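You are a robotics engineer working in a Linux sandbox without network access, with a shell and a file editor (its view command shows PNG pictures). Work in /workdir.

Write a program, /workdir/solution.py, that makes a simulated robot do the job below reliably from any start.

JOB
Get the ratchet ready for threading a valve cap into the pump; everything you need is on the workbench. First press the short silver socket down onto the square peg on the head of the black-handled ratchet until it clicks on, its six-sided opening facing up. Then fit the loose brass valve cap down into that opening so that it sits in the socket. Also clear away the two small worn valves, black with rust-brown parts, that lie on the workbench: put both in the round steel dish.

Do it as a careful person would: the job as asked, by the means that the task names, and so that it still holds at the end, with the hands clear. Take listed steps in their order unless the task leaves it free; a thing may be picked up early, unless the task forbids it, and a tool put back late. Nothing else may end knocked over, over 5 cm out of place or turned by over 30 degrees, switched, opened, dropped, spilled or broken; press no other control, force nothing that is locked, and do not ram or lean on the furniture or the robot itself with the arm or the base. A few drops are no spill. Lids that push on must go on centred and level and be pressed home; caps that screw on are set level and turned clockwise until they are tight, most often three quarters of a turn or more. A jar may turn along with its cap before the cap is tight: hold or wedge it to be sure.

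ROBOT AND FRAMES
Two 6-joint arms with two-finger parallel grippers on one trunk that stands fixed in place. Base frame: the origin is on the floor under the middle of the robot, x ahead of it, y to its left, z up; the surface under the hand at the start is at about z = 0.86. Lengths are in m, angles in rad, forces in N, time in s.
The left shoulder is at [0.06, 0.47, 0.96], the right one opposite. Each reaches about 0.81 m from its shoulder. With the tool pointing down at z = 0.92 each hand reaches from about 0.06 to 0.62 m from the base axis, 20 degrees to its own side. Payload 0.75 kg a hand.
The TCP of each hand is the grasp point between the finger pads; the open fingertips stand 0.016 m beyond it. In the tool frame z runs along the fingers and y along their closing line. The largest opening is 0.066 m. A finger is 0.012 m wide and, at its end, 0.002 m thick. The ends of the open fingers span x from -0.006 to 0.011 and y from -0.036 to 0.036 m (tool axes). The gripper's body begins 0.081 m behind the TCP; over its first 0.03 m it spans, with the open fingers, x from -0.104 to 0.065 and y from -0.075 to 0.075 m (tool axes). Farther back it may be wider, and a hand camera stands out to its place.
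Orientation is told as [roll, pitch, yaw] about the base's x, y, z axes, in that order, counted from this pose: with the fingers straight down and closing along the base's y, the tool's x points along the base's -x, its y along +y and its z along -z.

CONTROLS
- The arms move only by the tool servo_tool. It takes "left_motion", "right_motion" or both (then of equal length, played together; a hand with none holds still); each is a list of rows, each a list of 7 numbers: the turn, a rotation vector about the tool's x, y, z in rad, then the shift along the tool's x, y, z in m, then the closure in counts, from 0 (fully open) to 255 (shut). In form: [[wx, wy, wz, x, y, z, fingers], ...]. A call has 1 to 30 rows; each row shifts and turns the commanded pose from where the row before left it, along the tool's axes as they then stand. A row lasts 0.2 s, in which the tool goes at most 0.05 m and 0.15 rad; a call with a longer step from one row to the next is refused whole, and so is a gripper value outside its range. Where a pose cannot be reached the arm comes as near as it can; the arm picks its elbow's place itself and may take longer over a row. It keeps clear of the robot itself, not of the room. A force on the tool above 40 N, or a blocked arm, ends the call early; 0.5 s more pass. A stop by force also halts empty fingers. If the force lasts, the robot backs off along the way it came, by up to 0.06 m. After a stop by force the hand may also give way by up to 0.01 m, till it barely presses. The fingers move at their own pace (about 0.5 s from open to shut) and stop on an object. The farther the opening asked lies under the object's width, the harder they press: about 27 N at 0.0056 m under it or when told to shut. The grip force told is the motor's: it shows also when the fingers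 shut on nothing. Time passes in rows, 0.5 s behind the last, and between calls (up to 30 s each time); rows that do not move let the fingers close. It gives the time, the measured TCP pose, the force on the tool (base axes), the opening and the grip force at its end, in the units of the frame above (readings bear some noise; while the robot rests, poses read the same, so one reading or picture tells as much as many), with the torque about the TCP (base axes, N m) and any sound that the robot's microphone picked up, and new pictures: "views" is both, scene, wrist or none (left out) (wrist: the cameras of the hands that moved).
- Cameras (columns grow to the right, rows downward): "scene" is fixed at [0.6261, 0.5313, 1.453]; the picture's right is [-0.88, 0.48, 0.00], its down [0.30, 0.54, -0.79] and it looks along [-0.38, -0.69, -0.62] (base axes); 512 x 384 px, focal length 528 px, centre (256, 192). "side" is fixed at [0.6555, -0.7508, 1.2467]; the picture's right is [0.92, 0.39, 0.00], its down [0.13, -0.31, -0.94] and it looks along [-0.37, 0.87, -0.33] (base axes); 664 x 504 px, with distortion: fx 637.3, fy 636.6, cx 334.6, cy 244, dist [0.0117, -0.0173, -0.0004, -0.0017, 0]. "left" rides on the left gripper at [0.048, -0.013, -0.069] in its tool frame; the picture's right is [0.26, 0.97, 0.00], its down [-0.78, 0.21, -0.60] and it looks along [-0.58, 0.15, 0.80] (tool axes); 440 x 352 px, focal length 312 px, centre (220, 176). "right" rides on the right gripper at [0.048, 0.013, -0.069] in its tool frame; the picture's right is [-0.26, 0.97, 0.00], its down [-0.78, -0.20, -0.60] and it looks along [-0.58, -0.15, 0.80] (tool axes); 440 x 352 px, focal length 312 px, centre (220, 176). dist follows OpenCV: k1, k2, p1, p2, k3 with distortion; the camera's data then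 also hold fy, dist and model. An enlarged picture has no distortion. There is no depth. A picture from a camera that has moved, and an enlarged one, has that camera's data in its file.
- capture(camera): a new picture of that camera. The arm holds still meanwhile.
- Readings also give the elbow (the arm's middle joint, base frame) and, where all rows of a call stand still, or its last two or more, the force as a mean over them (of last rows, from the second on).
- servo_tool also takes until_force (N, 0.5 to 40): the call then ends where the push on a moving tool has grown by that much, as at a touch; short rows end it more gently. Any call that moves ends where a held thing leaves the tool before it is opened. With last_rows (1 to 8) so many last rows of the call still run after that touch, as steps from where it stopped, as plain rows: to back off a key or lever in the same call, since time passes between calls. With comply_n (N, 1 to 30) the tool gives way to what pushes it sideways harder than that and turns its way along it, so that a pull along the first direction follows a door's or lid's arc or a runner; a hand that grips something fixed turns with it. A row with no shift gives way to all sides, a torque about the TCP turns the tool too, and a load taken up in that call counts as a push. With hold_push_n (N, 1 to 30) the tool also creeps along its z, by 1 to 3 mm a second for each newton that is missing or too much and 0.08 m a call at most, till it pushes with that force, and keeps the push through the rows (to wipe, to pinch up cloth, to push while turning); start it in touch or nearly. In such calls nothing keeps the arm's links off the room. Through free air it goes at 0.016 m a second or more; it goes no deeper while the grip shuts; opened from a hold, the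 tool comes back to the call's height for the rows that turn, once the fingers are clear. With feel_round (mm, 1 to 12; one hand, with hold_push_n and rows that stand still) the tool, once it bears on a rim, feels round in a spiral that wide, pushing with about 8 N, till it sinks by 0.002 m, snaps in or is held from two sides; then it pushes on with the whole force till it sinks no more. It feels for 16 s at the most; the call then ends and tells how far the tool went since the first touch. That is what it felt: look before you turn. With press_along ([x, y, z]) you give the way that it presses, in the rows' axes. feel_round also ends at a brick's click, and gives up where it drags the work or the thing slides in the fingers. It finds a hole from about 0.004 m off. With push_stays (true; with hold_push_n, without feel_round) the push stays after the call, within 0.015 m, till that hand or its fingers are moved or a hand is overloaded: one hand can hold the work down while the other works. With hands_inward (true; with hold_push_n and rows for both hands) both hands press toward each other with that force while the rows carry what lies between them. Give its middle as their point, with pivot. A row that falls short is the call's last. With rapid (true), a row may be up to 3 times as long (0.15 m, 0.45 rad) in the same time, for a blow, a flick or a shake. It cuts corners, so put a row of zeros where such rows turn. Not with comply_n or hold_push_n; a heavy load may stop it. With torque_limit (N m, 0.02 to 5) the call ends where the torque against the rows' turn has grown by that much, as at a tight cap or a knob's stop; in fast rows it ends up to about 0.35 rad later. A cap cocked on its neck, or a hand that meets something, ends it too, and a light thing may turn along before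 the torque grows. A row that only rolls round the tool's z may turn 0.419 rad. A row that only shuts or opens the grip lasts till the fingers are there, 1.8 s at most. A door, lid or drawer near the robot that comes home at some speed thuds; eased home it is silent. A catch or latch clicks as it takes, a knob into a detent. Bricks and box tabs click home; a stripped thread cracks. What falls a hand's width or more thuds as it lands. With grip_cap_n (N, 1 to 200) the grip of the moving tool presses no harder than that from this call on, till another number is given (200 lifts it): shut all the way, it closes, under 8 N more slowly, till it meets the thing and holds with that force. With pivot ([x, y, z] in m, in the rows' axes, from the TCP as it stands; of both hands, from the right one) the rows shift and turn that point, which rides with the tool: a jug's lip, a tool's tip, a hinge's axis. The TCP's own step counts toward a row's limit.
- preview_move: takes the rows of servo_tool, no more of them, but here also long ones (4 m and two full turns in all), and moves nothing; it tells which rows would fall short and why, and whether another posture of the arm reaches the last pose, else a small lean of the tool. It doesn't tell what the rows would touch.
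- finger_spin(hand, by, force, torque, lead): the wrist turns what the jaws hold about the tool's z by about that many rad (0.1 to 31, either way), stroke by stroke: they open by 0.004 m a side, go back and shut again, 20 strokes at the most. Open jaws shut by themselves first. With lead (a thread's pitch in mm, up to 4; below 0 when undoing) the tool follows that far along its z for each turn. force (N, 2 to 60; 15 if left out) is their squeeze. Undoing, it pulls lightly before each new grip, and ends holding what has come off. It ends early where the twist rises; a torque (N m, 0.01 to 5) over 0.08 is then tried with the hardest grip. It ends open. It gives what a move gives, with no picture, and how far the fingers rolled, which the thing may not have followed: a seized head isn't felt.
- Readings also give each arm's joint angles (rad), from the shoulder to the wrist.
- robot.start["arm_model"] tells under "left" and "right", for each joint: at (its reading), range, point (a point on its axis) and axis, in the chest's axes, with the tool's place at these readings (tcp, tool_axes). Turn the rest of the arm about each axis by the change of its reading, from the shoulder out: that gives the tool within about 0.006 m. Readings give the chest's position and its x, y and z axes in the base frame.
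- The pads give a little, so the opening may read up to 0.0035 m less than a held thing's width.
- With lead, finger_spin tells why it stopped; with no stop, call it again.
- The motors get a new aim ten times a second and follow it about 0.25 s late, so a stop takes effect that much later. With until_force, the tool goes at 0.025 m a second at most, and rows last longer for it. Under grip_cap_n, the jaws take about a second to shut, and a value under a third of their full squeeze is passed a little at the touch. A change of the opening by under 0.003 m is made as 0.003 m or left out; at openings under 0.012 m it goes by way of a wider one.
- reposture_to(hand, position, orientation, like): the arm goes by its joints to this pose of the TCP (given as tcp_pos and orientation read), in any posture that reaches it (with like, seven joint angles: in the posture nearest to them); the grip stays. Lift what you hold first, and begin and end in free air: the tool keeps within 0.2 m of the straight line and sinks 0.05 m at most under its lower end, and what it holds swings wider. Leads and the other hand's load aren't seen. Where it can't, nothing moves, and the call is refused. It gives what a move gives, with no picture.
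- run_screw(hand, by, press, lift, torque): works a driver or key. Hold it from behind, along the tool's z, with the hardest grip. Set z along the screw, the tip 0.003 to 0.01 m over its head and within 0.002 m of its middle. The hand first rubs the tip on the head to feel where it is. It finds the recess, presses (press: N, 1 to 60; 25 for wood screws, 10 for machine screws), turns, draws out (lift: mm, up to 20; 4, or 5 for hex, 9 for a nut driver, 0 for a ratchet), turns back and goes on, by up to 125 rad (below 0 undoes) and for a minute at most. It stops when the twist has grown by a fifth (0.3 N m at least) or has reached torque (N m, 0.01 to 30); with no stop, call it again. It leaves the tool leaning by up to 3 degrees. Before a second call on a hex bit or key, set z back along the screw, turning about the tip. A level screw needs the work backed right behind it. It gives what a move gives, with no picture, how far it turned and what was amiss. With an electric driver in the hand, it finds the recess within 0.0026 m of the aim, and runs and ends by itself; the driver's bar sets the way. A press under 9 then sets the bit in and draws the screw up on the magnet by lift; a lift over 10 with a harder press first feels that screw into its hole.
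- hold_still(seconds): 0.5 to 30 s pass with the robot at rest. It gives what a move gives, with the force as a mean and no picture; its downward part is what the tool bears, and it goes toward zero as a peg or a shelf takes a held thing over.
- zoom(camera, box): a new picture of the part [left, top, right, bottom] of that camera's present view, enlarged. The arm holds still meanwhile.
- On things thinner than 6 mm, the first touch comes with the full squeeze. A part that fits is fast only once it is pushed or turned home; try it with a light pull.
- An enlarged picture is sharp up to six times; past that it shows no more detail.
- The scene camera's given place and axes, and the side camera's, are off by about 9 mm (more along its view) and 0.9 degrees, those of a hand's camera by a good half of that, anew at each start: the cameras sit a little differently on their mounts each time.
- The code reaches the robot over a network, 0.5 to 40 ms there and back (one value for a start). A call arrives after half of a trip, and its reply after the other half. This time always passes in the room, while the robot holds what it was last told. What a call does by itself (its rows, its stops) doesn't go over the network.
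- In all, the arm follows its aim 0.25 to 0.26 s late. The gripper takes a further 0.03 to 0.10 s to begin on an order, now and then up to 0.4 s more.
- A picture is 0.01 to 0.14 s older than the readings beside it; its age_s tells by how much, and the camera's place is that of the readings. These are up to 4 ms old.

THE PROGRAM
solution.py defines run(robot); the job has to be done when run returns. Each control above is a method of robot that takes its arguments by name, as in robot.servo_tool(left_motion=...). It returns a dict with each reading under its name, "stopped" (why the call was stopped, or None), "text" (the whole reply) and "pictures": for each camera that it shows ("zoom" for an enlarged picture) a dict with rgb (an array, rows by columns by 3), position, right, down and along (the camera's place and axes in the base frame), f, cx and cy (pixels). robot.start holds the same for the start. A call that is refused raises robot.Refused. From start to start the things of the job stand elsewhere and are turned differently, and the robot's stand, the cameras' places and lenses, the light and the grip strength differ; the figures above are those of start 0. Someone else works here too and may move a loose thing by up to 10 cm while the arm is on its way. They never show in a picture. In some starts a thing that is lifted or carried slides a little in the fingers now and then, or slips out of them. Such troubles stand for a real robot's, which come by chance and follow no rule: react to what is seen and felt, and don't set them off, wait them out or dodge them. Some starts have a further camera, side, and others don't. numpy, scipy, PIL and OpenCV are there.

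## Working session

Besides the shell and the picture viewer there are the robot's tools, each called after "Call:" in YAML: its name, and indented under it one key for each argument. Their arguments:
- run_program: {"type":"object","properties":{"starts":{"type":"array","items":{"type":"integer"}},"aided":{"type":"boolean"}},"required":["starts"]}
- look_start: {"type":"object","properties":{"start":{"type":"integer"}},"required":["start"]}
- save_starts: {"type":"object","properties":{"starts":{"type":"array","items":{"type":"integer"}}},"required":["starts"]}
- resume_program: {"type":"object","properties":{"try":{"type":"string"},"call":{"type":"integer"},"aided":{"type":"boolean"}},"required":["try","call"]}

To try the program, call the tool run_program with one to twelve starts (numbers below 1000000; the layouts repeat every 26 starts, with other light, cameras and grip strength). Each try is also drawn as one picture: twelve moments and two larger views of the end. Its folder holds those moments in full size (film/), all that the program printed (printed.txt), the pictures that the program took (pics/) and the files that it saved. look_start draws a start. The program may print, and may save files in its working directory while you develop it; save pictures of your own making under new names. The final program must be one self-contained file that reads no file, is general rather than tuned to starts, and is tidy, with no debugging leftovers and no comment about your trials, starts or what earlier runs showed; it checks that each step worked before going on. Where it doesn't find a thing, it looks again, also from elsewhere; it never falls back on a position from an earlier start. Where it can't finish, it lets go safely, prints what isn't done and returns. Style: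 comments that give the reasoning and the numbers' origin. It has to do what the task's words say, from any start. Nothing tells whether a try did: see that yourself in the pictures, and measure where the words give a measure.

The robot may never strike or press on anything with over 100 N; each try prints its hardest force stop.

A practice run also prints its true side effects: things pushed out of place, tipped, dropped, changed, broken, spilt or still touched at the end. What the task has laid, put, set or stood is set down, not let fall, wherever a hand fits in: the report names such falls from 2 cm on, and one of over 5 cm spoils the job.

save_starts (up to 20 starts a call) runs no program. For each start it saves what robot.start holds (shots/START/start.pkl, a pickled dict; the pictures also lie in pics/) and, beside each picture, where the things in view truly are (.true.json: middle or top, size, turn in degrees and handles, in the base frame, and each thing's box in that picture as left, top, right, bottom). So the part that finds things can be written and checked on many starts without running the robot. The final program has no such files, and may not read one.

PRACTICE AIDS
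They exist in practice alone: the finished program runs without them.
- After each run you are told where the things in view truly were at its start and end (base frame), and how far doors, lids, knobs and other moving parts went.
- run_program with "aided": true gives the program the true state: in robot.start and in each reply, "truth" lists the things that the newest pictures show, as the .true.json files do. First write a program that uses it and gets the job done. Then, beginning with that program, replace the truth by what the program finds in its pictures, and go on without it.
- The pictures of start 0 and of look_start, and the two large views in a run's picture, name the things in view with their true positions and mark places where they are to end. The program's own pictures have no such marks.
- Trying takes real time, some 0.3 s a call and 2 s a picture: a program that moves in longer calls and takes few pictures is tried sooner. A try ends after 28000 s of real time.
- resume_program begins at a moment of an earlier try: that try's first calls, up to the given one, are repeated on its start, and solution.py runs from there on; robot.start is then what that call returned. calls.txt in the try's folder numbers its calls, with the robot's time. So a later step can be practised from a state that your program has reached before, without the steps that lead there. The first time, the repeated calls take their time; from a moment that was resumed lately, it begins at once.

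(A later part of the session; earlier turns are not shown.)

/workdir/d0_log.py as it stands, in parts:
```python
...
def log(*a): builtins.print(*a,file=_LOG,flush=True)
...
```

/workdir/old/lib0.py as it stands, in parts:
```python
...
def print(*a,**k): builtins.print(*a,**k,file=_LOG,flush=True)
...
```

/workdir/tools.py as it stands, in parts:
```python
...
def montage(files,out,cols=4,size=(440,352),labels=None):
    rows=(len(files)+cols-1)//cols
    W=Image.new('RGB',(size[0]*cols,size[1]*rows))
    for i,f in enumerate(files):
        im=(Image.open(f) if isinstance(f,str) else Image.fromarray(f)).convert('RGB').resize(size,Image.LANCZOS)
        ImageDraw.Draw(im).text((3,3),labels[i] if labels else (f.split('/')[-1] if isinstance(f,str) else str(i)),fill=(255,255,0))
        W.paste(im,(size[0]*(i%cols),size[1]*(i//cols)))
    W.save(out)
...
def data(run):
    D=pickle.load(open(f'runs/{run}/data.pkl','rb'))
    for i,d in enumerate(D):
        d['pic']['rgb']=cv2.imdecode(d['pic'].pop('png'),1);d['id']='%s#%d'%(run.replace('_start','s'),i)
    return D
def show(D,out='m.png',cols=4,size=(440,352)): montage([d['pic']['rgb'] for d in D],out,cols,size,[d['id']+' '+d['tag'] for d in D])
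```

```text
truly, at the start (base frame, m): ratchet wrench drive middle [0.31, -0.008, 0.887], turned to -0.0 degrees (shut 0.0, open 360.0); brass valve cap middle [0.36, 0.13, 0.873], turned -162.0 degrees; wrench socket middle [0.278, 0.268, 0.876], turned -75.0 degrees; worn valve middle [0.472, -0.135, 0.869], turned 100.0 degrees; steel parts dish middle [0.417, -0.263, 0.881], turned 164.0 degrees; worn valve middle [0.324, -0.05, 0.869], turned 168.0 degrees; ratchet wrench middle [0.31, 0.103, 0.874], turned -90.0 degrees; ratchet wrench reversing dial middle [0.31, -0.008, 0.863], turned to -0.0 degrees (shut 0.0, open 40.0); wheel middle [0.543, -0.134, 0.962], turned to -0.0 degrees (shut 0.0, open 360.0); off button middle [0.566, -0.162, 1.194], slid to -0.0 (shut 0.0, open 0.004); on button middle [0.566, -0.162, 1.214], slid to -0.0 (shut 0.0, open 0.004); coupler sleeve middle [0.568, 0.168, 1.209], slid to -0.0 (shut 0.0, open 0.005); relief valve middle [0.63, 0.011, 1.144], turned 0.0 degrees; brass blanking plug middle [0.635, 0.033, 1.208], turned 0.0 degrees; flat screwdriver middle [0.502, 0.418, 0.87], turned 1.0 degrees; warning tag middle [0.639, -0.305, 1.099], turned to -0.0 degrees (shut 0.0, open 80.0)
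truly, at the end (base frame, m): ratchet wrench drive middle [0.316, -0.012, 0.887], turned to -0.1 degrees (shut 0.0, open 360.0); brass valve cap middle [0.315, -0.013, 0.91], turned 96.0 degrees; wrench socket middle [0.316, -0.012, 0.898], turned -84.0 degrees; worn valve middle [0.427, -0.243, 0.883], turned 130.0 degrees; steel parts dish middle [0.417, -0.263, 0.881], turned 164.0 degrees; worn valve middle [0.404, -0.283, 0.883], turned 136.0 degrees; ratchet wrench middle [0.312, 0.099, 0.874], turned -88.0 degrees; off button middle [0.566, -0.162, 1.194], slid to -0.0 (shut 0.0, open 0.004); on button middle [0.566, -0.162, 1.214], slid to -0.0 (shut 0.0, open 0.004); coupler sleeve middle [0.568, 0.168, 1.209], slid to -0.0 (shut 0.0, open 0.005); flat screwdriver middle [0.502, 0.418, 0.87], turned 1.0 degrees; wheel middle [0.543, -0.134, 0.962], turned to -0.0 degrees (shut 0.0, open 360.0); warning tag middle [0.639, -0.305, 1.099], turned to -0.0 degrees (shut 0.0, open 80.0); ratchet wrench reversing dial middle [0.316, -0.012, 0.863], turned to 0.8 degrees (shut 0.0, open 40.0)
truly, parts that move: ratchet wrench drive turns from 0 (shut) to 360 (open) degrees: -0 at the start, -0.1 to -0 on the way, -0.1 at the end; ratchet wrench reversing dial turns from 0 (shut) to 40 (open) degrees: -0 at the start, -0 to 1.2 on the way, 0.8 at the end; wheel turns from 0 (shut) to 360 (open) degrees: -0 at the start, -0 to -0 on the way, -0 at the end; off button slides from 0 (shut) to 4 (open) mm: -0 at the start, -0 to -0 on the way, -0 at the end; on button slides from 0 (shut) to 4 (open) mm: -0 at the start, -0 to -0 on the way, -0 at the end; coupler sleeve slides from 0 (shut) to 5 (open) mm: -0 at the start, -0 to -0 on the way, -0 at the end; warning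 tag turns from 0 (shut) to 80 (open) degrees: -0 at the start, -0 to -0 on the way, -0 at the end; torque setting grip turns from 0 (shut) to 300 (open) degrees: 0 at the start, 0 to 0 on the way, 0 at the end

start 9: the program ran to its end; ended at 148 s after 131 calls; force stops 0; side effects: socket is still touched; picture: runs/029_start9/film.png
truly, at the start (base frame, m): ratchet wrench drive middle [0.31, -0.008, 0.887], turned to -0.0 degrees (shut 0.0, open 360.0); brass valve cap middle [0.377, 0.239, 0.873], turned 103.0 degrees; wrench socket middle [0.444, 0.261, 0.876], turned -19.0 degrees; worn valve middle [0.351, -0.058, 0.869], turned 100.0 degrees; steel parts dish middle [0.363, -0.315, 0.881], turned 36.0 degrees; worn valve middle [0.352, 0.006, 0.869], turned 0.0 degrees; ratchet wrench reversing dial middle [0.31, -0.008, 0.863], turned to -0.0 degrees (shut 0.0, open 40.0); ratchet wrench middle [0.31, 0.103, 0.874], turned -90.0 degrees; coupler sleeve middle [0.568, 0.168, 1.209], slid to -0.0 (shut 0.0, open 0.005); flat screwdriver middle [0.502, 0.417, 0.87], turned 1.0 degrees; wheel middle [0.543, -0.134, 0.962], turned to -0.0 degrees (shut 0.0, open 360.0); off button middle [0.566, -0.162, 1.194], slid to -0.0 (shut 0.0, open 0.004); on button middle [0.566, -0.162, 1.214], slid to -0.0 (shut 0.0, open 0.004); torque setting grip middle [0.399, 0.509, 0.874], turned to 0.0 degrees (shut 0.0, open 300.0); pressure knob middle [0.639, 0.168, 1.279], turned to 0.0 degrees (shut 0.0, open 330.0); relief valve middle [0.63, 0.011, 1.144], turned 0.0 degrees
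truly, at the end (base frame, m): ratchet wrench drive middle [0.324, -0.013, 0.892], turned to 0.4 degrees (shut 0.0, open 360.0); brass valve cap middle [0.377, 0.239, 0.873], turned 103.0 degrees; wrench socket middle [0.324, -0.017, 0.911], turned -83.0 degrees; worn valve middle [0.351, -0.058, 0.869], turned 100.0 degrees; steel parts dish middle [0.363, -0.315, 0.881], turned 36.0 degrees; worn valve middle [0.352, 0.006, 0.869], turned 0.0 degrees; ratchet wrench reversing dial middle [0.322, -0.014, 0.868], turned to 1.1 degrees (shut 0.0, open 40.0); ratchet wrench middle [0.319, 0.098, 0.876], turned -88.0 degrees; wheel middle [0.543, -0.134, 0.962], turned to -0.0 degrees (shut 0.0, open 360.0); off button middle [0.566, -0.162, 1.194], slid to -0.0 (shut 0.0, open 0.004); on button middle [0.566, -0.162, 1.214], slid to -0.0 (shut 0.0, open 0.004); relief valve middle [0.63, 0.011, 1.144], turned 0.0 degrees; warning tag middle [0.639, -0.306, 1.099], turned to -0.0 degrees (shut 0.0, open 80.0); coupler sleeve middle [0.568, 0.168, 1.209], slid to -0.0 (shut 0.0, open 0.005); brass blanking plug middle [0.635, 0.033, 1.208], turned 0.0 degrees
truly, parts that move: ratchet wrench drive turns from 0 (shut) to 360 (open) degrees: -0 at the start, -0.2 to 0.9 on the way, 0.4 at the end; ratchet wrench reversing dial turns from 0 (shut) to 40 (open) degrees: -0 at the start, -0 to 1.4 on the way, 1.1 at the end; coupler sleeve slides from 0 (shut) to 5 (open) mm: -0 at the start, -0 to -0 on the way, -0 at the end; wheel turns from 0 (shut) to 360 (open) degrees: -0 at the start, -0 to -0 on the way, -0 at the end; off button slides from 0 (shut) to 4 (open) mm: -0 at the start, -0 to -0 on the way, -0 at the end; on button slides from 0 (shut) to 4 (open)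 mm: -0 at the start, -0 to -0 on the way, -0 at the end; torque setting grip turns from 0 (shut) to 300 (open) degrees: 0 at the start, 0 to 0 on the way, 0 at the end; pressure knob turns from 0 (shut) to 330 (open) degrees: 0 at the start, 0 to 0 on the way, 0 at the end

start 10: the program ran to its end; ended at 178 s after 158 calls; force stops 0; side effects: worn valve is still touched; picture: runs/029_start10/film.png
truly, at the start (base frame, m): ratchet wrench drive middle [0.36, -0.008, 0.887], turned to -0.0 degrees (shut 0.0, open 360.0); brass valve cap middle [0.462, 0.153, 0.873], turned -117.0 degrees; wrench socket middle [0.465, 0.257, 0.876], turned -17.0 degrees; worn valve middle [0.404, -0.031, 0.869], turned 98.0 degrees; steel parts dish middle [0.349, -0.284, 0.881], turned 73.0 degrees; worn valve middle [0.467, 0.111, 0.869], turned 93.0 degrees; ratchet wrench middle [0.36, 0.103, 0.874], turned -90.0 degrees; wheel middle [0.593, -0.134, 0.962], turned to -0.0 degrees (shut 0.0, open 360.0); off button middle [0.616, -0.162, 1.194], slid to -0.0 (shut 0.0, open 0.004); on button middle [0.616, -0.162, 1.214], slid to -0.0 (shut 0.0, open 0.004); coupler sleeve middle [0.618, 0.168, 1.209], slid to -0.0 (shut 0.0, open 0.005); relief valve middle [0.68, 0.011, 1.144], turned 0.0 degrees; flat screwdriver middle [0.552, 0.418, 0.87], turned 1.0 degrees; brass blanking plug middle [0.685, 0.033, 1.208], turned 0.0 degrees
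truly, at the end (base frame, m): ratchet wrench drive middle [0.363, -0.009, 0.887], turned to 0.2 degrees (shut 0.0, open 360.0); brass valve cap middle [0.362, -0.011, 0.91], turned -118.0 degrees; wrench socket middle [0.363, -0.009, 0.898], turned 6.0 degrees; worn valve middle [0.367, -0.265, 0.883], turned 6.0 degrees; steel parts dish middle [0.349, -0.284, 0.881], turned 73.0 degrees; worn valve middle [0.307, -0.048, 0.881], turned 82.0 degrees; ratchet wrench reversing dial middle [0.363, -0.009, 0.863], turned to 0.1 degrees (shut 0.0, open 40.0); ratchet wrench middle [0.362, 0.102, 0.874], turned -89.0 degrees; wheel middle [0.593, -0.134, 0.962], turned to -0.0 degrees (shut 0.0, open 360.0); coupler sleeve middle [0.618, 0.168, 1.209], slid to -0.0 (shut 0.0, open 0.005); off button middle [0.616, -0.162, 1.194], slid to -0.0 (shut 0.0, open 0.004)
truly, parts that move: ratchet wrench drive turns from 0 (shut) to 360 (open) degrees: -0 at the start, -0.1 to 0.2 on the way, 0.2 at the end; wheel turns from 0 (shut) to 360 (open) degrees: -0 at the start, -0 to -0 on the way, -0 at the end; off button slides from 0 (shut) to 4 (open) mm: -0 at the start, -0 to -0 on the way, -0 at the end; on button slides from 0 (shut) to 4 (open) mm: -0 at the start, -0 to -0 on the way, -0 at the end; coupler sleeve slides from 0 (shut) to 5 (open) mm: -0 at the start, -0 to -0 on the way, -0 at the end; torque setting grip turns from 0 (shut) to 300 (open) degrees: 0 at the start, 0 to 0 on the way, 0 at the end; warning tag turns from 0 (shut) to 80 (open) degrees: -0 at the start, -0 to -0 on the way, -0 at the end; pliers handle turns from 0 (shut) to 24 (open) degrees: 16 at the start, 16 to 16 on the way, 16 at the end

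start 11: the program ran to its end; ended at 183 s after 164 calls; force stops 0; side effects: valve cap tipped; picture: runs/029_start11/film.png
truly, at the start (base frame, m): ratchet wrench drive middle [0.31, -0.008, 0.887], turned to -0.0 degrees (shut 0.0, open 360.0); brass valve cap middle [0.376, 0.002, 0.873], turned -141.0 degrees; wrench socket middle [0.36, 0.286, 0.876], turned 55.0 degrees; worn valve middle [0.385, -0.06, 0.869], turned -68.0 degrees; steel parts dish middle [0.363, -0.256, 0.881], turned 23.0 degrees; worn valve middle [0.448, 0.052, 0.869], turned 144.0 degrees; ratchet wrench middle [0.31, 0.103, 0.874], turned -90.0 degrees; ratchet wrench reversing dial middle [0.31, -0.008, 0.863], turned to -0.0 degrees (shut 0.0, open 40.0); coupler sleeve middle [0.568, 0.168, 1.209], slid to -0.0 (shut 0.0, open 0.005); off button middle [0.566, -0.162, 1.194], slid to -0.0 (shut 0.0, open 0.004); wheel middle [0.543, -0.134, 0.962], turned to -0.0 degrees (shut 0.0, open 360.0); on button middle [0.566, -0.162, 1.214], slid to -0.0 (shut 0.0, open 0.004); flat screwdriver middle [0.502, 0.418, 0.87], turned 1.0 degrees; pressure knob middle [0.639, 0.168, 1.279], turned to 0.0 degrees (shut 0.0, open 330.0); torque setting grip middle [0.398, 0.509, 0.874], turned to 0.0 degrees (shut 0.0, open 300.0); warning tag middle [0.639, -0.305, 1.099], turned to -0.0 degrees (shut 0.0, open 80.0)
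truly, at the end (base frame, m): ratchet wrench drive middle [0.311, -0.008, 0.887], turned to -0.1 degrees (shut 0.0, open 360.0); brass valve cap middle [0.406, -0.034, 0.87], turned -145.0 degrees; wrench socket middle [0.311, -0.008, 0.898], turned 5.0 degrees; worn valve middle [0.376, -0.233, 0.883], turned -77.0 degrees; steel parts dish middle [0.363, -0.256, 0.881], turned 23.0 degrees; worn valve middle [0.349, -0.279, 0.883], turned 144.0 degrees; ratchet wrench middle [0.312, 0.103, 0.874], turned -90.0 degrees; off button middle [0.566, -0.162, 1.194], slid to -0.0 (shut 0.0, open 0.004); coupler sleeve middle [0.568, 0.168, 1.209], slid to -0.0 (shut 0.0, open 0.005); on button middle [0.566, -0.162, 1.214], slid to -0.0 (shut 0.0, open 0.004); flat screwdriver middle [0.502, 0.418, 0.87], turned 1.0 degrees; torque setting grip middle [0.398, 0.509, 0.874], turned to 0.0 degrees (shut 0.0, open 300.0); wheel middle [0.543, -0.134, 0.962], turned to -0.0 degrees (shut 0.0, open 360.0); warning tag middle [0.639, -0.305, 1.099], turned to -0.0 degrees (shut 0.0, open 80.0); ratchet wrench reversing dial middle [0.311, -0.008, 0.863], turned to 0.6 degrees (shut 0.0, open 40.0); long-nose pliers middle [0.403, 0.587, 0.866], turned 8.0 degrees
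truly, parts that move: ratchet wrench drive turns from 0 (shut) to 360 (open) degrees: -0 at the start, -0.2 to 0.1 on the way, -0.1 at the end; ratchet wrench reversing dial turns from 0 (shut) to 40 (open) degrees: -0 at the start, -0 to 0.6 on the way, 0.6 at the end; coupler sleeve slides from 0 (shut) to 5 (open) mm: -0 at the start, -0 to -0 on the way, -0 at the end; off button slides from 0 (shut) to 4 (open) mm: -0 at the start, -0 to -0 on the way, -0 at the end; wheel turns from 0 (shut) to 360 (open) degrees: -0 at the start, -0 to -0 on the way, -0 at the end; on button slides from 0 (shut) to 4 (open) mm: -0 at the start, -0 to -0 on the way, -0 at the end; pressure knob turns from 0 (shut) to 330 (open) degrees: 0 at the start, 0 to 0 on the way, 0 at the end; torque setting grip turns from 0 (shut) to 300 (open) degrees: 0 at the start, 0 to 0 on the way, 0 at the end

start 12: the program ran to its end; ended at 275 s after 251 calls; force stops 0; side effects: none; picture: runs/029_start12/film.png
truly, at the start (base frame, m): ratchet wrench drive middle [0.31, -0.008, 0.887], turned to -0.0 degrees (shut 0.0, open 360.0); brass valve cap middle [0.385, 0.221, 0.873], turned -74.0 degrees; wrench socket middle [0.456, 0.062, 0.876], turned 134.0 degrees; worn valve middle [0.373, -0.088, 0.869], turned -151.0 degrees; steel parts dish middle [0.398, -0.243, 0.881], turned 163.0 degrees; worn valve middle [0.434, -0.048, 0.869], turned -35.0 degrees; ratchet wrench middle [0.31, 0.103, 0.874], turned -90.0 degrees; wheel middle [0.543, -0.134, 0.962], turned to -0.0 degrees (shut 0.0, open 360.0); off button middle [0.566, -0.162, 1.194], slid to -0.0 (shut 0.0, open 0.004); on button middle [0.566, -0.162, 1.214], slid to -0.0 (shut 0.0,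 open 0.004); relief valve middle [0.63, 0.011, 1.144], turned 0.0 degrees; brass blanking plug middle [0.635, 0.033, 1.208], turned 0.0 degrees; flat screwdriver middle [0.502, 0.418, 0.87], turned 1.0 degrees; warning tag middle [0.639, -0.305, 1.099], turned to -0.0 degrees (shut 0.0, open 80.0)
truly, at the end (base frame, m): ratchet wrench drive middle [0.323, -0.013, 0.887], turned to 4.4 degrees (shut 0.0, open 360.0); brass valve cap middle [0.323, -0.015, 0.91], turned -139.0 degrees; wrench socket middle [0.323, -0.013, 0.898], turned 102.0 degrees; worn valve middle [0.412, -0.223, 0.883], turned -168.0 degrees; steel parts dish middle [0.398, -0.243, 0.881], turned 163.0 degrees; worn valve middle [0.389, -0.259, 0.883], turned -53.0 degrees; ratchet wrench middle [0.319, 0.098, 0.874], turned -88.0 degrees; off button middle [0.566, -0.162, 1.194], slid to -0.0 (shut 0.0, open 0.004); on button middle [0.566, -0.162, 1.214], slid to -0.0 (shut 0.0, open 0.004); flat screwdriver middle [0.502, 0.418, 0.87], turned 1.0 degrees; torque setting grip middle [0.398, 0.509, 0.874], turned to 0.0 degrees (shut 0.0, open 300.0); wheel middle [0.543, -0.134, 0.962], turned to -0.0 degrees (shut 0.0, open 360.0); warning tag middle [0.639, -0.305, 1.099], turned to -0.0 degrees (shut 0.0, open 80.0); ratchet wrench reversing dial middle [0.323, -0.013, 0.863], turned to 1.4 degrees (shut 0.0, open 40.0); long-nose pliers middle [0.403, 0.587, 0.866], turned 8.0 degrees; pliers handle middle [0.378, 0.62, 0.866], turned to 16.0 degrees (shut 0.0, open 24.0)
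truly, parts that move: ratchet wrench drive turns from 0 (shut) to 360 (open) degrees: -0 at the start, -0.2 to 4.4 on the way, 4.4 at the end; wheel turns from 0 (shut) to 360 (open) degrees: -0 at the start, -0 to -0 on the way, -0 at the end; off button slides from 0 (shut) to 4 (open) mm: -0 at the start, -0 to -0 on the way, -0 at the end; on button slides from 0 (shut) to 4 (open) mm: -0 at the start, -0 to -0 on the way, -0 at the end; warning tag turns from 0 (shut) to 80 (open) degrees: -0 at the start, -0 to -0 on the way, -0 at the end; torque setting grip turns from 0 (shut) to 300 (open) degrees: 0 at the start, 0 to 0 on the way, 0 at the end; pliers handle turns from 0 (shut) to 24 (open) degrees: 16 at the start, 16 to 16 on the way, 16 at the end; motor fan turns from 0 (shut) to 360 (open) degrees: 0 at the start, 0 to 0 on the way, 0 at the end

start 13: the program ran to its end; ended at 181 s after 163 calls; force stops 0; side effects: valve cap tipped; worn valve is still touched; picture: runs/029_start13/film.png
truly, at the start (base frame, m): ratchet wrench drive middle [0.36, -0.008, 0.887], turned to -0.0 degrees (shut 0.0, open 360.0); brass valve cap middle [0.527, 0.161, 0.873], turned -147.0 degrees; wrench socket middle [0.431, 0.244, 0.876], turned 149.0 degrees; worn valve middle [0.363, -0.077, 0.869], turned 117.0 degrees; steel parts dish middle [0.371, -0.21, 0.881], turned 102.0 degrees; worn valve middle [0.457, 0.126, 0.869], turned 106.0 degrees; ratchet wrench reversing dial middle [0.36, -0.008, 0.863], turned to -0.0 degrees (shut 0.0, open 40.0); ratchet wrench middle [0.36, 0.103, 0.874], turned -90.0 degrees; wheel middle [0.593, -0.134, 0.962], turned to -0.0 degrees (shut 0.0, open 360.0); off button middle [0.616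, -0.162, 1.194], slid to -0.0 (shut 0.0, open 0.004); on button middle [0.616, -0.162, 1.214], slid to -0.0 (shut 0.0, open 0.004); coupler sleeve middle [0.618, 0.168, 1.209], slid to -0.0 (shut 0.0, open 0.005); relief valve middle [0.68, 0.011, 1.144], turned 0.0 degrees; brass blanking plug middle [0.685, 0.033, 1.208], turned 0.0 degrees
truly, at the end (base frame, m): ratchet wrench drive middle [0.371, -0.009, 0.887], turned to -0.1 degrees (shut 0.0, open 360.0); brass valve cap middle [0.511, 0.08, 0.87], turned 150.0 degrees; wrench socket middle [0.371, -0.009, 0.898], turned 98.0 degrees; worn valve middle [0.383, -0.188, 0.883], turned 69.0 degrees; steel parts dish middle [0.371, -0.21, 0.881], turned 102.0 degrees; worn valve middle [0.299, 0.001, 0.882], turned 80.0 degrees; ratchet wrench reversing dial middle [0.371, -0.009, 0.863], turned to 0.3 degrees (shut 0.0, open 40.0); ratchet wrench middle [0.365, 0.102, 0.874], turned -87.0 degrees; wheel middle [0.593, -0.134, 0.962], turned to -0.0 degrees (shut 0.0, open 360.0); flat screwdriver middle [0.552, 0.417, 0.87], turned 1.0 degrees; coupler sleeve middle [0.618, 0.168, 1.209], slid to -0.0 (shut 0.0, open 0.005); torque setting grip middle [0.449, 0.509, 0.874], turned to 0.0 degrees (shut 0.0, open 300.0)
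truly, parts that move: ratchet wrench drive turns from 0 (shut) to 360 (open) degrees: -0 at the start, -0.1 to 0.2 on the way, -0.1 at the end; ratchet wrench reversing dial turns from 0 (shut) to 40 (open) degrees: -0 at the start, -0 to 2 on the way, 0.3 at the end; wheel turns from 0 (shut) to 360 (open) degrees: -0 at the start, -0 to -0 on the way, -0 at the end; off button slides from 0 (shut) to 4 (open) mm: -0 at the start, -0 to -0 on the way, -0 at the end; on button slides from 0 (shut) to 4 (open) mm: -0 at the start, -0 to -0 on the way, -0 at the end; coupler sleeve slides from 0 (shut) to 5 (open) mm: -0 at the start, -0 to -0 on the way, -0 at the end; torque setting grip turns from 0 (shut) to 300 (open) degrees: 0 at the start, 0 to 0 on the way, 0 at the end; warning tag turns from 0 (shut) to 80 (open) degrees: -0 at the start, -0 to -0 on the way, -0 at the end

start 14: the program ran to its end; ended at 217 s after 191 calls; force stops 0; side effects: none; picture: runs/029_start14/film.png
truly, at the start (base frame, m): ratchet wrench drive middle [0.36, -0.058, 0.887], turned to -0.0 degrees (shut 0.0, open 360.0); brass valve cap middle [0.406, 0.122, 0.873], turned -155.0 degrees; wrench socket middle [0.464, 0.228, 0.876], turned 162.0 degrees; worn valve middle [0.423, 0.002, 0.869], turned -144.0 degrees; steel parts dish middle [0.38, -0.317, 0.881], turned -41.0 degrees; worn valve middle [0.312, -0.059, 0.869], turned -55.0 degrees; ratchet wrench reversing dial middle [0.36, -0.058, 0.863], turned to -0.0 degrees (shut 0.0, open 40.0); ratchet wrench middle [0.36, 0.053, 0.874], turned -90.0 degrees; coupler sleeve middle [0.618, 0.118, 1.209], slid to -0.0 (shut 0.0, open 0.005); wheel middle [0.593, -0.184, 0.962], turned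 to -0.0 degrees (shut 0.0, open 360.0); flat screwdriver middle [0.552, 0.368, 0.87], turned 1.0 degrees; off button middle [0.616, -0.212, 1.194], slid to -0.0 (shut 0.0, open 0.004); on button middle [0.616, -0.212, 1.214], slid to -0.0 (shut 0.0, open 0.004); torque setting grip middle [0.448, 0.459, 0.874], turned to 0.0 degrees (shut 0.0, open 300.0); pressure knob middle [0.689, 0.118, 1.279], turned to 0.0 degrees (shut 0.0, open 330.0); brass blanking plug middle [0.685, -0.017, 1.208], turned 0.0 degrees
truly, at the end (base frame, m): ratchet wrench drive middle [0.375, -0.059, 0.887], turned to 0.1 degrees (shut 0.0, open 360.0); brass valve cap middle [0.376, -0.061, 0.91], turned -78.0 degrees; wrench socket middle [0.375, -0.059, 0.898], turned 100.0 degrees; worn valve middle [0.354, -0.313, 0.883], turned -158.0 degrees; steel parts dish middle [0.38, -0.317, 0.881], turned -41.0 degrees; worn valve middle [0.405, -0.317, 0.883], turned -86.0 degrees; ratchet wrench middle [0.367, 0.052, 0.874], turned -86.0 degrees; torque setting grip middle [0.448, 0.459, 0.874], turned to 0.0 degrees (shut 0.0, open 300.0); flat screwdriver middle [0.552, 0.368, 0.87], turned 1.0 degrees; off button middle [0.616, -0.212, 1.194], slid to -0.0 (shut 0.0, open 0.004); on button middle [0.616, -0.212, 1.214], slid to -0.0 (shut 0.0, open 0.004); ratchet wrench reversing dial middle [0.375, -0.059, 0.863], turned to 0.2 degrees (shut 0.0, open 40.0); wheel middle [0.593, -0.184, 0.962], turned to -0.0 degrees (shut 0.0, open 360.0); long-nose pliers middle [0.453, 0.537, 0.866], turned 8.0 degrees; coupler sleeve middle [0.618, 0.118, 1.209], slid to -0.0 (shut 0.0, open 0.005); pliers handle middle [0.428, 0.57, 0.866], turned to 16.0 degrees (shut 0.0, open 24.0)
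truly, parts that move: ratchet wrench drive turns from 0 (shut) to 360 (open) degrees: -0 at the start, -0.1 to 0.1 on the way, 0.1 at the end; ratchet wrench reversing dial turns from 0 (shut) to 40 (open) degrees: -0 at the start, -0 to 1.2 on the way, 0.2 at the end; coupler sleeve slides from 0 (shut) to 5 (open) mm: -0 at the start, -0 to -0 on the way, -0 at the end; wheel turns from 0 (shut) to 360 (open) degrees: -0 at the start, -0 to -0 on the way, -0 at the end; off button slides from 0 (shut) to 4 (open) mm: -0 at the start, -0 to -0 on the way, -0 at the end; on button slides from 0 (shut) to 4 (open) mm: -0 at the start, -0 to -0 on the way, -0 at the end; torque setting grip turns from 0 (shut) to 300 (open) degrees: 0 at the start, 0 to 0 on the way, 0 at the end; pressure knob turns from 0 (shut) to 330 (open) degrees: 0 at the start, 0 to 0 on the way, 0 at the end

start 17: the program ran to its end; ended at 195 s after 177 calls; force stops 0; side effects: worn valve is still touched; worn valve was let fall 5 cm into its place; picture: runs/029_start17/film.png
truly, at the start (base frame, m): ratchet wrench drive middle [0.31, 0.042, 0.887], turned to -0.0 degrees (shut 0.0, open 360.0); brass valve cap middle [0.451, 0.26, 0.873], turned -89.0 degrees; wrench socket middle [0.403, 0.342, 0.876], turned 80.0 degrees; worn valve middle [0.36, 0.088, 0.869], turned -22.0 degrees; steel parts dish middle [0.436, -0.154, 0.881], turned 142.0 degrees; worn valve middle [0.456, 0.126, 0.869], turned 38.0 degrees; flat screwdriver middle [0.502, 0.467, 0.87], turned 1.0 degrees; torque setting grip middle [0.399, 0.559, 0.874], turned to 0.0 degrees (shut 0.0, open 300.0); coupler sleeve middle [0.568, 0.218, 1.209], slid to -0.0 (shut 0.0, open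 0.005); wheel middle [0.543, -0.084, 0.962], turned to -0.0 degrees (shut 0.0, open 360.0); ratchet wrench middle [0.31, 0.153, 0.874], turned -90.0 degrees; off button middle [0.566, -0.112, 1.194], slid to -0.0 (shut 0.0, open 0.004); torque wrench middle [0.575, 0.55, 0.874], turned -3.0 degrees; on button middle [0.566, -0.112, 1.214], slid to -0.0 (shut 0.0, open 0.004); long-nose pliers middle [0.403, 0.637, 0.866], turned 8.0 degrees; pliers handle middle [0.378, 0.67, 0.866], turned to 16.0 degrees (shut 0.0, open 24.0)
truly, at the end (base frame, m): ratchet wrench drive middle [0.315, 0.038, 0.887], turned to -0.1 degrees (shut 0.0, open 360.0); brass valve cap middle [0.316, 0.039, 0.91], turned -144.0 degrees; wrench socket middle [0.315, 0.038, 0.898], turned 97.0 degrees; worn valve middle [0.476, -0.163, 0.882], turned 115.0 degrees; steel parts dish middle [0.436, -0.154, 0.881], turned 142.0 degrees; worn valve middle [0.397, -0.003, 0.878], turned 10.0 degrees; ratchet wrench reversing dial middle [0.315, 0.038, 0.863], turned to 1.0 degrees (shut 0.0, open 40.0); wheel middle [0.543, -0.084, 0.962], turned to -0.0 degrees (shut 0.0, open 360.0); ratchet wrench middle [0.312, 0.149, 0.874], turned -88.0 degrees; coupler sleeve middle [0.568, 0.218, 1.209], slid to -0.0 (shut 0.0, open 0.005); relief valve middle [0.63, 0.061, 1.144], turned 0.0 degrees; off button middle [0.566, -0.112, 1.194], slid to -0.0 (shut 0.0, open 0.004); flat screwdriver middle [0.502, 0.467, 0.87], turned 1.0 degrees; on button middle [0.566, -0.112, 1.214], slid to -0.0 (shut 0.0, open 0.004); torque setting grip middle [0.399, 0.559, 0.874], turned to 0.0 degrees (shut 0.0, open 300.0); warning tag middle [0.639, -0.256, 1.099], turned to -0.0 degrees (shut 0.0, open 80.0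)
truly, parts that move: ratchet wrench drive turns from 0 (shut) to 360 (open) degrees: -0 at the start, -0.1 to -0 on the way, -0.1 at the end; torque setting grip turns from 0 (shut) to 300 (open) degrees: 0 at the start, 0 to 0 on the way, 0 at the end; coupler sleeve slides from 0 (shut) to 5 (open) mm: -0 at the start, -0 to -0 on the way, -0 at the end; wheel turns from 0 (shut) to 360 (open) degrees: -0 at the start, -0 to -0 on the way, -0 at the end; off button slides from 0 (shut) to 4 (open) mm: -0 at the start, -0 to -0 on the way, -0 at the end; on button slides from 0 (shut) to 4 (open) mm: -0 at the start, -0 to -0 on the way, -0 at the end; pliers handle turns from 0 (shut) to 24 (open) degrees: 16 at the start, 16 to 16 on the way, 16 at the end; pressure knob turns from 0 (shut) to 330 (open) degrees: 0 at the start, 0 to 0 on the way, 0 at the end

start 18: the program ran to its end; ended at 193 s after 174 calls; force stops 0; side effects: none; picture: runs/029_start18/film.png
truly, at the start (base frame, m): ratchet wrench drive middle [0.31, 0.042, 0.887], turned to -0.0 degrees (shut 0.0, open 360.0); brass valve cap middle [0.472, 0.064, 0.873], turned 81.0 degrees; wrench socket middle [0.46, 0.183, 0.876], turned -49.0 degrees; worn valve middle [0.419, 0.04, 0.869], turned -172.0 degrees; steel parts dish middle [0.365, -0.173, 0.881], turned 127.0 degrees; worn valve middle [0.361, -0.005, 0.869], turned -57.0 degrees; ratchet wrench middle [0.31, 0.153, 0.874], turned -90.0 degrees; ratchet wrench reversing dial middle [0.31, 0.042, 0.863], turned to -0.0 degrees (shut 0.0, open 40.0); coupler sleeve middle [0.568, 0.218, 1.209], slid to -0.0 (shut 0.0, open 0.005); wheel middle [0.543, -0.084, 0.962], turned to -0.0 degrees (shut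 0.0, open 360.0); off button middle [0.566, -0.112, 1.194], slid to -0.0 (shut 0.0, open 0.004); on button middle [0.566, -0.112, 1.214], slid to -0.0 (shut 0.0, open 0.004); relief valve middle [0.63, 0.061, 1.144], turned 0.0 degrees; brass blanking plug middle [0.635, 0.083, 1.208], turned 0.0 degrees; pressure knob middle [0.639, 0.218, 1.279], turned to 0.0 degrees (shut 0.0, open 330.0); flat screwdriver middle [0.502, 0.467, 0.87], turned 1.0 degrees
truly, at the end (base frame, m): ratchet wrench drive middle [0.314, 0.039, 0.887], turned to 11.1 degrees (shut 0.0, open 360.0); brass valve cap middle [0.314, 0.038, 0.911], turned 41.0 degrees; wrench socket middle [0.314, 0.039, 0.898], turned -72.0 degrees; worn valve middle [0.375, -0.151, 0.883], turned 179.0 degrees; steel parts dish middle [0.365, -0.173, 0.881], turned 127.0 degrees; worn valve middle [0.351, -0.194, 0.883], turned -76.0 degrees; ratchet wrench middle [0.311, 0.15, 0.874], turned -89.0 degrees; coupler sleeve middle [0.568, 0.218, 1.209], slid to -0.0 (shut 0.0, open 0.005); off button middle [0.566, -0.112, 1.194], slid to -0.0 (shut 0.0, open 0.004); on button middle [0.566, -0.112, 1.214], slid to -0.0 (shut 0.0, open 0.004); flat screwdriver middle [0.502, 0.467, 0.87], turned 1.0 degrees; warning tag middle [0.639, -0.256, 1.099], turned to -0.0 degrees (shut 0.0, open 80.0); ratchet wrench reversing dial middle [0.314, 0.039, 0.863], turned to 0.8 degrees (shut 0.0, open 40.0); wheel middle [0.543, -0.084, 0.962], turned to -0.0 degrees (shut 0.0, open 360.0); pressure knob middle [0.639, 0.218, 1.279], turned to 0.0 degrees (shut 0.0, open 330.0); relief valve middle [0.63, 0.061, 1.144], turned 0.0 degrees
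truly, parts that move: ratchet wrench drive turns from 0 (shut) to 360 (open) degrees: -0 at the start, -0 to 11.1 on the way, 11.1 at the end; ratchet wrench reversing dial turns from 0 (shut) to 40 (open) degrees: -0 at the start, -0 to 2.1 on the way, 0.8 at the end; coupler sleeve slides from 0 (shut) to 5 (open) mm: -0 at the start, -0 to -0 on the way, -0 at the end; wheel turns from 0 (shut) to 360 (open) degrees: -0 at the start, -0 to -0 on the way, -0 at the end; off button slides from 0 (shut) to 4 (open) mm: -0 at the start, -0 to -0 on the way, -0 at the end; on button slides from 0 (shut) to 4 (open) mm: -0 at the start, -0 to -0 on the way, -0 at the end; pressure knob turns from 0 (shut) to 330 (open) degrees: 0 at the start, 0 to 0 on the way, 0 at the end; warning tag turns from 0 (shut) to 80 (open) degrees: -0 at the start, -0 to -0 on the way, -0 at the end
```

```bash
cd /workdir; for d in runs/029_start*; do echo "== $d"; grep -E "^(MOVED|SETBACK|TRY|CAP|TIPPED|Traceb|\w*Error)|over \[|held.*\] ([5-9]|[1-9][0-9]) " $d/log.txt | cut -c1-130; done
```

```text
== runs/029_start10
MOVED before hover socket (array([-74.,  60.,   0.]), 0)
SETBACK moved [array([0.4515, 0.2598, 0.931 ])] 19.2
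TRY 0 depth -8.0 true z -7.5 rel [0. 0.] relyaw -0.4 tilt 1 drive 0.9 drag [ 3. -1.  0.]
   over [0.  0.  5.5] 1
CAP [ -1.   -2.  -16.5] 6 -3.0
Traceback (most recent call last):
ValueError: The truth value of an array with more than one element is ambiguous. Use a.any() or a.all()
== runs/029_start11
TRY 0 depth -6.9 true z -8.5 rel [ 1. -1.] relyaw -0.3 tilt 5 drive -0.2 drag [1. 0. 0.]
SETBACK stopped in row 4 (left hand): the held thing left the tool; the commanded pose is now the measured one [array([0.3708, 0.0
SETBACK stopped in row 1 (left hand): the held thing left the tool; the commanded pose is now the measured one [array([0.3677, 0.0
TIPPED cap
== runs/029_start12
SETBACK stopped in row 3 (left hand): the held thing left the tool; the commanded pose is now the measured one [array([0.4522, 0.0
MOVED before hover socket (array([36., 90.,  0.]), 0)
SETBACK moved [array([0.443 , 0.0846, 0.932 ])] 48.3
TRY 0 depth 0.1 true z 0.5 rel [-1. -1.] relyaw 28.4 tilt 4 drive 1.1 drag [ 3. -3.  0.]
TRY 1 depth 0.7 true z 0.5 rel [-1.  0.] relyaw -31.5 tilt 3 drive 0.9 drag [ 4. -3.  0.]
TRY 2 depth -2.6 true z -1.5 rel [ 1. -4.] relyaw -2.5 tilt 11 drive 0.0 drag [ 0. -1.  0.]
TRY 3 depth 0.9 true z 1.5 rel [ 0. -3.] relyaw 27.4 tilt 13 drive 1.1 drag [ 3. -1.  0.]
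TRY 4 depth 0.7 true z 1.5 rel [ 0. -6.] relyaw -31.5 tilt 12 drive 0.9 drag [3. 3. 0.]
TRY 5 depth -5.2 true z -3.5 rel [ 1. -3.] relyaw -0.4 tilt 12 drive -1.1 drag [2. 0. 0.]
   over [0.  1.  2.5] 4
CAP [  0.   -2.  -16.5] 5 3.0
== runs/029_start13
TRY 0 depth -1.2 true z 0.5 rel [2. 0.] relyaw 27.3 tilt 3 drive 1.2 drag [ 3. -4.  0.]
TRY 1 depth -0.5 true z 0.5 rel [ -3. -11.] relyaw -31.6 tilt 3 drive 1.0 drag [6. 6. 0.]
TRY 2 depth -9.3 true z -7.5 rel [0. 0.] relyaw -1.4 tilt 2 drive 0.8 drag [ 3. -3.  0.]
MOVED before hover cap (array([-16., -81.,  -3.]), 78)
SETBACK moved [array([0.4926, 0.1759, 0.9316])] 88.2
TIPPED cap
Traceback (most recent call last):
ValueError: The truth value of an array with more than one element is ambiguous. Use a.any() or a.all()
== runs/029_start14
TRY 0 depth -0.4 true z 0.5 rel [-1.  0.] relyaw 29.6 tilt 0 drive 0.9 drag [ 4. -4.  0.]
TRY 1 depth 0.1 true z 0.5 rel [-3. -9.] relyaw -31.5 tilt 1 drive 2.1 drag [8. 5. 0.]
TRY 2 depth -8.6 true z -8.5 rel [-1.  0.] relyaw -0.4 tilt 1 drive 0.9 drag [ 4. -2.  0.]
   over [0.  1.  3.5] 1
CAP [  1.   -2.  -16.5] 6 2.0
== runs/029_start17
TRY 0 depth -0.0 true z -0.5 rel [ 2. -2.] relyaw -31.4 tilt 6 drive 0.9 drag [ 4. -3.  0.]
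TRY 1 depth -6.2 true z -6.5 rel [2. 0.] relyaw -1.4 tilt 9 drive 1.0 drag [ 4. -1.  0.]
   over [0.  1.  3.5] 5
CAP [  1.    1.  -16.5] 2 -1.0
SETBACK stopped in row 8 (right hand): the held thing left the tool; the commanded pose is now the measured one [array([ 0.4204, -
Traceback (most recent call last):
ValueError: The truth value of an array with more than one element is ambiguous. Use a.any() or a.all()
== runs/029_start18
  held [-6. -1. 11.] 5 0.0
TRY 0 depth 4.9 true z 2.5 rel [-1.  0.] relyaw 28.2 tilt 4 drive 0.3 drag [10. -1.  0.]
TRY 1 depth 1.8 true z 0.5 rel [ 0. -1.] relyaw -40.6 tilt 2 drive 8.7 drag [ 3. -2.  0.]
TRY 2 depth -5.2 true z -8.5 rel [ 0. -1.] relyaw 1.1 tilt 5 drive -2.7 drag [2. 0. 0.]
  held [-5. -4. 11.] 27 -1.0000000000000013
   over [0.  0.  2.5] 31
CAP [  0.   -1.  -15.5] 15 -1.0
== runs/029_start5
MOVED before hover socket (array([32., 73.,  0.]), 0)
SETBACK moved [array([0.4512, 0.1087, 0.9296])] 18.8
TRY 0 depth 0.5 true z 0.5 rel [-1.  1.] relyaw 27.6 tilt 0 drive 1.9 drag [ 5. -6.  0.]
TRY 1 depth 0.4 true z 0.5 rel [ 0. -8.] relyaw -31.4 tilt 1 drive 1.0 drag [5. 4. 0.]
TRY 2 depth -8.6 true z -8.5 rel [0. 0.] relyaw -0.4 tilt 1 drive 0.0 drag [ 1. -1.  0.]
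   over [ 1.  -1.   4.5] 2
CAP [  0.    0.  -17.5] 0 0.0
== runs/029_start6
TRY 0 depth 4.1 true z 0.5 rel [-1.  1.] relyaw 29.6 tilt 2 drive 1.9 drag [ 6. -5.  0.]
TRY 1 depth -5.2 true z -6.5 rel [ -4. -15.] relyaw -30.4 tilt 4 drive 1.9 drag [9. 8. 0.]
SETBACK stopped in row 1 (left hand): the force on the tool passed its limit at 40 N (the readings are from after the stop); the c
TIPPED socket
  held [ 3. -1. 10.] 7 -10.000000000000014
== runs/029_start7
TRY 0 depth -8.2 true z -8.5 rel [0. 0.] relyaw -1.4 tilt 3 drive -0.1 drag [ 2. -2.  0.]
   over [ 0.  -1.   4.5] 1
CAP [  2.    1.  -16.5] 6 13.0
== runs/029_start8
TRY 0 depth 1.9 true z 0.5 rel [ 0. -1.] relyaw -31.4 tilt 1 drive 0.9 drag [ 4. -3.  0.]
TRY 1 depth -7.5 true z -8.5 rel [ 0. -1.] relyaw -1.4 tilt 3 drive 1.0 drag [4. 0. 0.]
   over [0.  1.  2.5] 2
CAP [ -1.   -1.  -16.5] 6 0.0
== runs/029_start9
MOVED before hover socket (array([ 64., -66.,   0.]), 0)
SETBACK moved [array([0.4319, 0.2651, 0.9303])] 18.7
TRY 0 depth 0.5 true z 0.5 rel [-1. -1.] relyaw 27.4 tilt 3 drive 1.1 drag [ 3. -2.  0.]
TRY 1 depth 0.6 true z 0.5 rel [-2.  1.] relyaw -31.6 tilt 1 drive 1.0 drag [ 4. -4.  0.]
TRY 2 depth 1.0 true z 1.5 rel [ 1. -3.] relyaw -2.2 tilt 12 drive 0.6 drag [5. 0. 0.]
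TRY 3 depth 1.7 true z 1.5 rel [ 1. -2.] relyaw 27.6 tilt 13 drive 1.0 drag [ 2. -2.  0.]
TRY 4 depth 4.1 true z 1.5 rel [-3. -5.] relyaw -32.1 tilt 12 drive 0.7 drag [5. 1. 0.]
TRY 5 depth -3.7 true z -2.5 rel [ 1. -3.] relyaw 0.6 tilt 15 drive -2.7 drag [1. 0. 0.]
Traceback (most recent call last):
RuntimeError: no fit
```

```bash
cd /workdir; cat >> tools.py <<'E'
import os
def runs(pat='02[789]_*'): return sorted(os.path.basename(os.path.dirname(f)) for f in glob.glob(f'runs/{pat}/data.pkl'))
def alldata(pat='02[789]_*'): return [d for r in runs(pat) for d in data(r)]
E
python - <<'E'
from tools import *
R=runs();ims=[];lab=[]
for r in R[:12]:
    D=[d for d in data(r) if d['tag']=='survey' and d['arm']=='left'][:2]
    g=np.mean([np.log(d['pic']['rgb'].astype(float).mean(2)+4) for d in D],0)
    ims.append(np.clip((g-2.8)*130,0,255).astype(np.uint8));lab.append(r)
montage(ims,'m.png',4,(440,352),lab)
E
```

```text
(no output)
```

View /workdir/m.png

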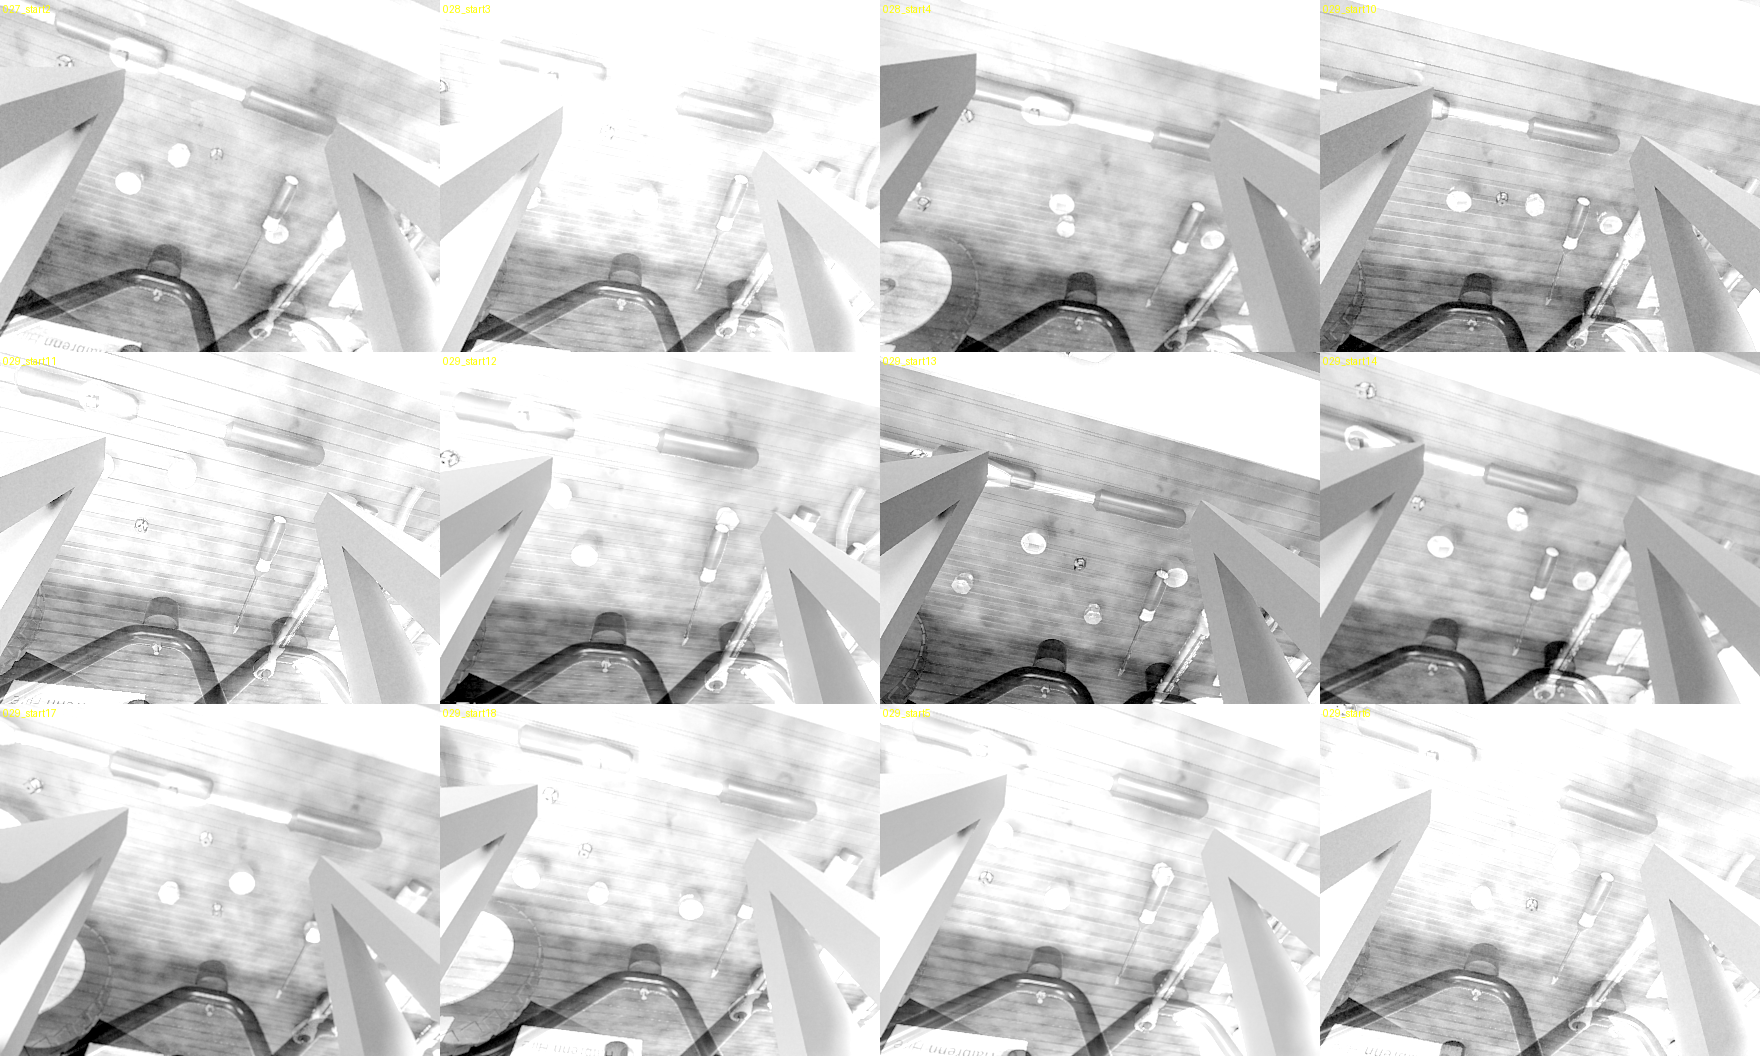

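```bash
cd /workdir; python - <<'E'
from tools import *
A=alldata()
import collections;print(collections.Counter(d['tag'] for d in A))
def pick(tag,n,off=0):
    l=[d for d in A if d['tag']==tag];return l[off::max(1,len(l)//n)][:n]
Z=pick('zoom_peg',12,1)
show(Z,'m.png',4,(400,320))
def crop(d,box): 
    return d['pic']['rgb'][box[1]:box[3],box[0]:box[2]]
l=pick('around_cap',4)+pick('over_socket',4)+pick('around_valve',8)+pick('lying_cap',3)+pick('lying_socket',1)
montage([crop(d,(120,0,360,200)) for d in l],'m2.png',5,(360,300),[d['id']+d['tag'] for d in l])
E
```

```text
Counter({'survey': 152, 'look_peg': 38, 'zoom_peg': 38, 'after_try': 37, 'hover_valve': 34, 'around_valve': 34, 'held_valve': 34, 'look_dish': 30, 'set_valve': 30, 'valve_done': 30, 'setback': 26, 'hover_socket': 22, 'around_socket': 16, 'held_socket': 16, 'hover_cap': 14, 'cap_in': 14, 'seated': 13, 'around_cap': 12, 'held_cap': 12, 'look_socket': 10, 'cap_done': 10, 'over_socket': 8, 'lying_cap': 2, 'lying_socket': 1})
```

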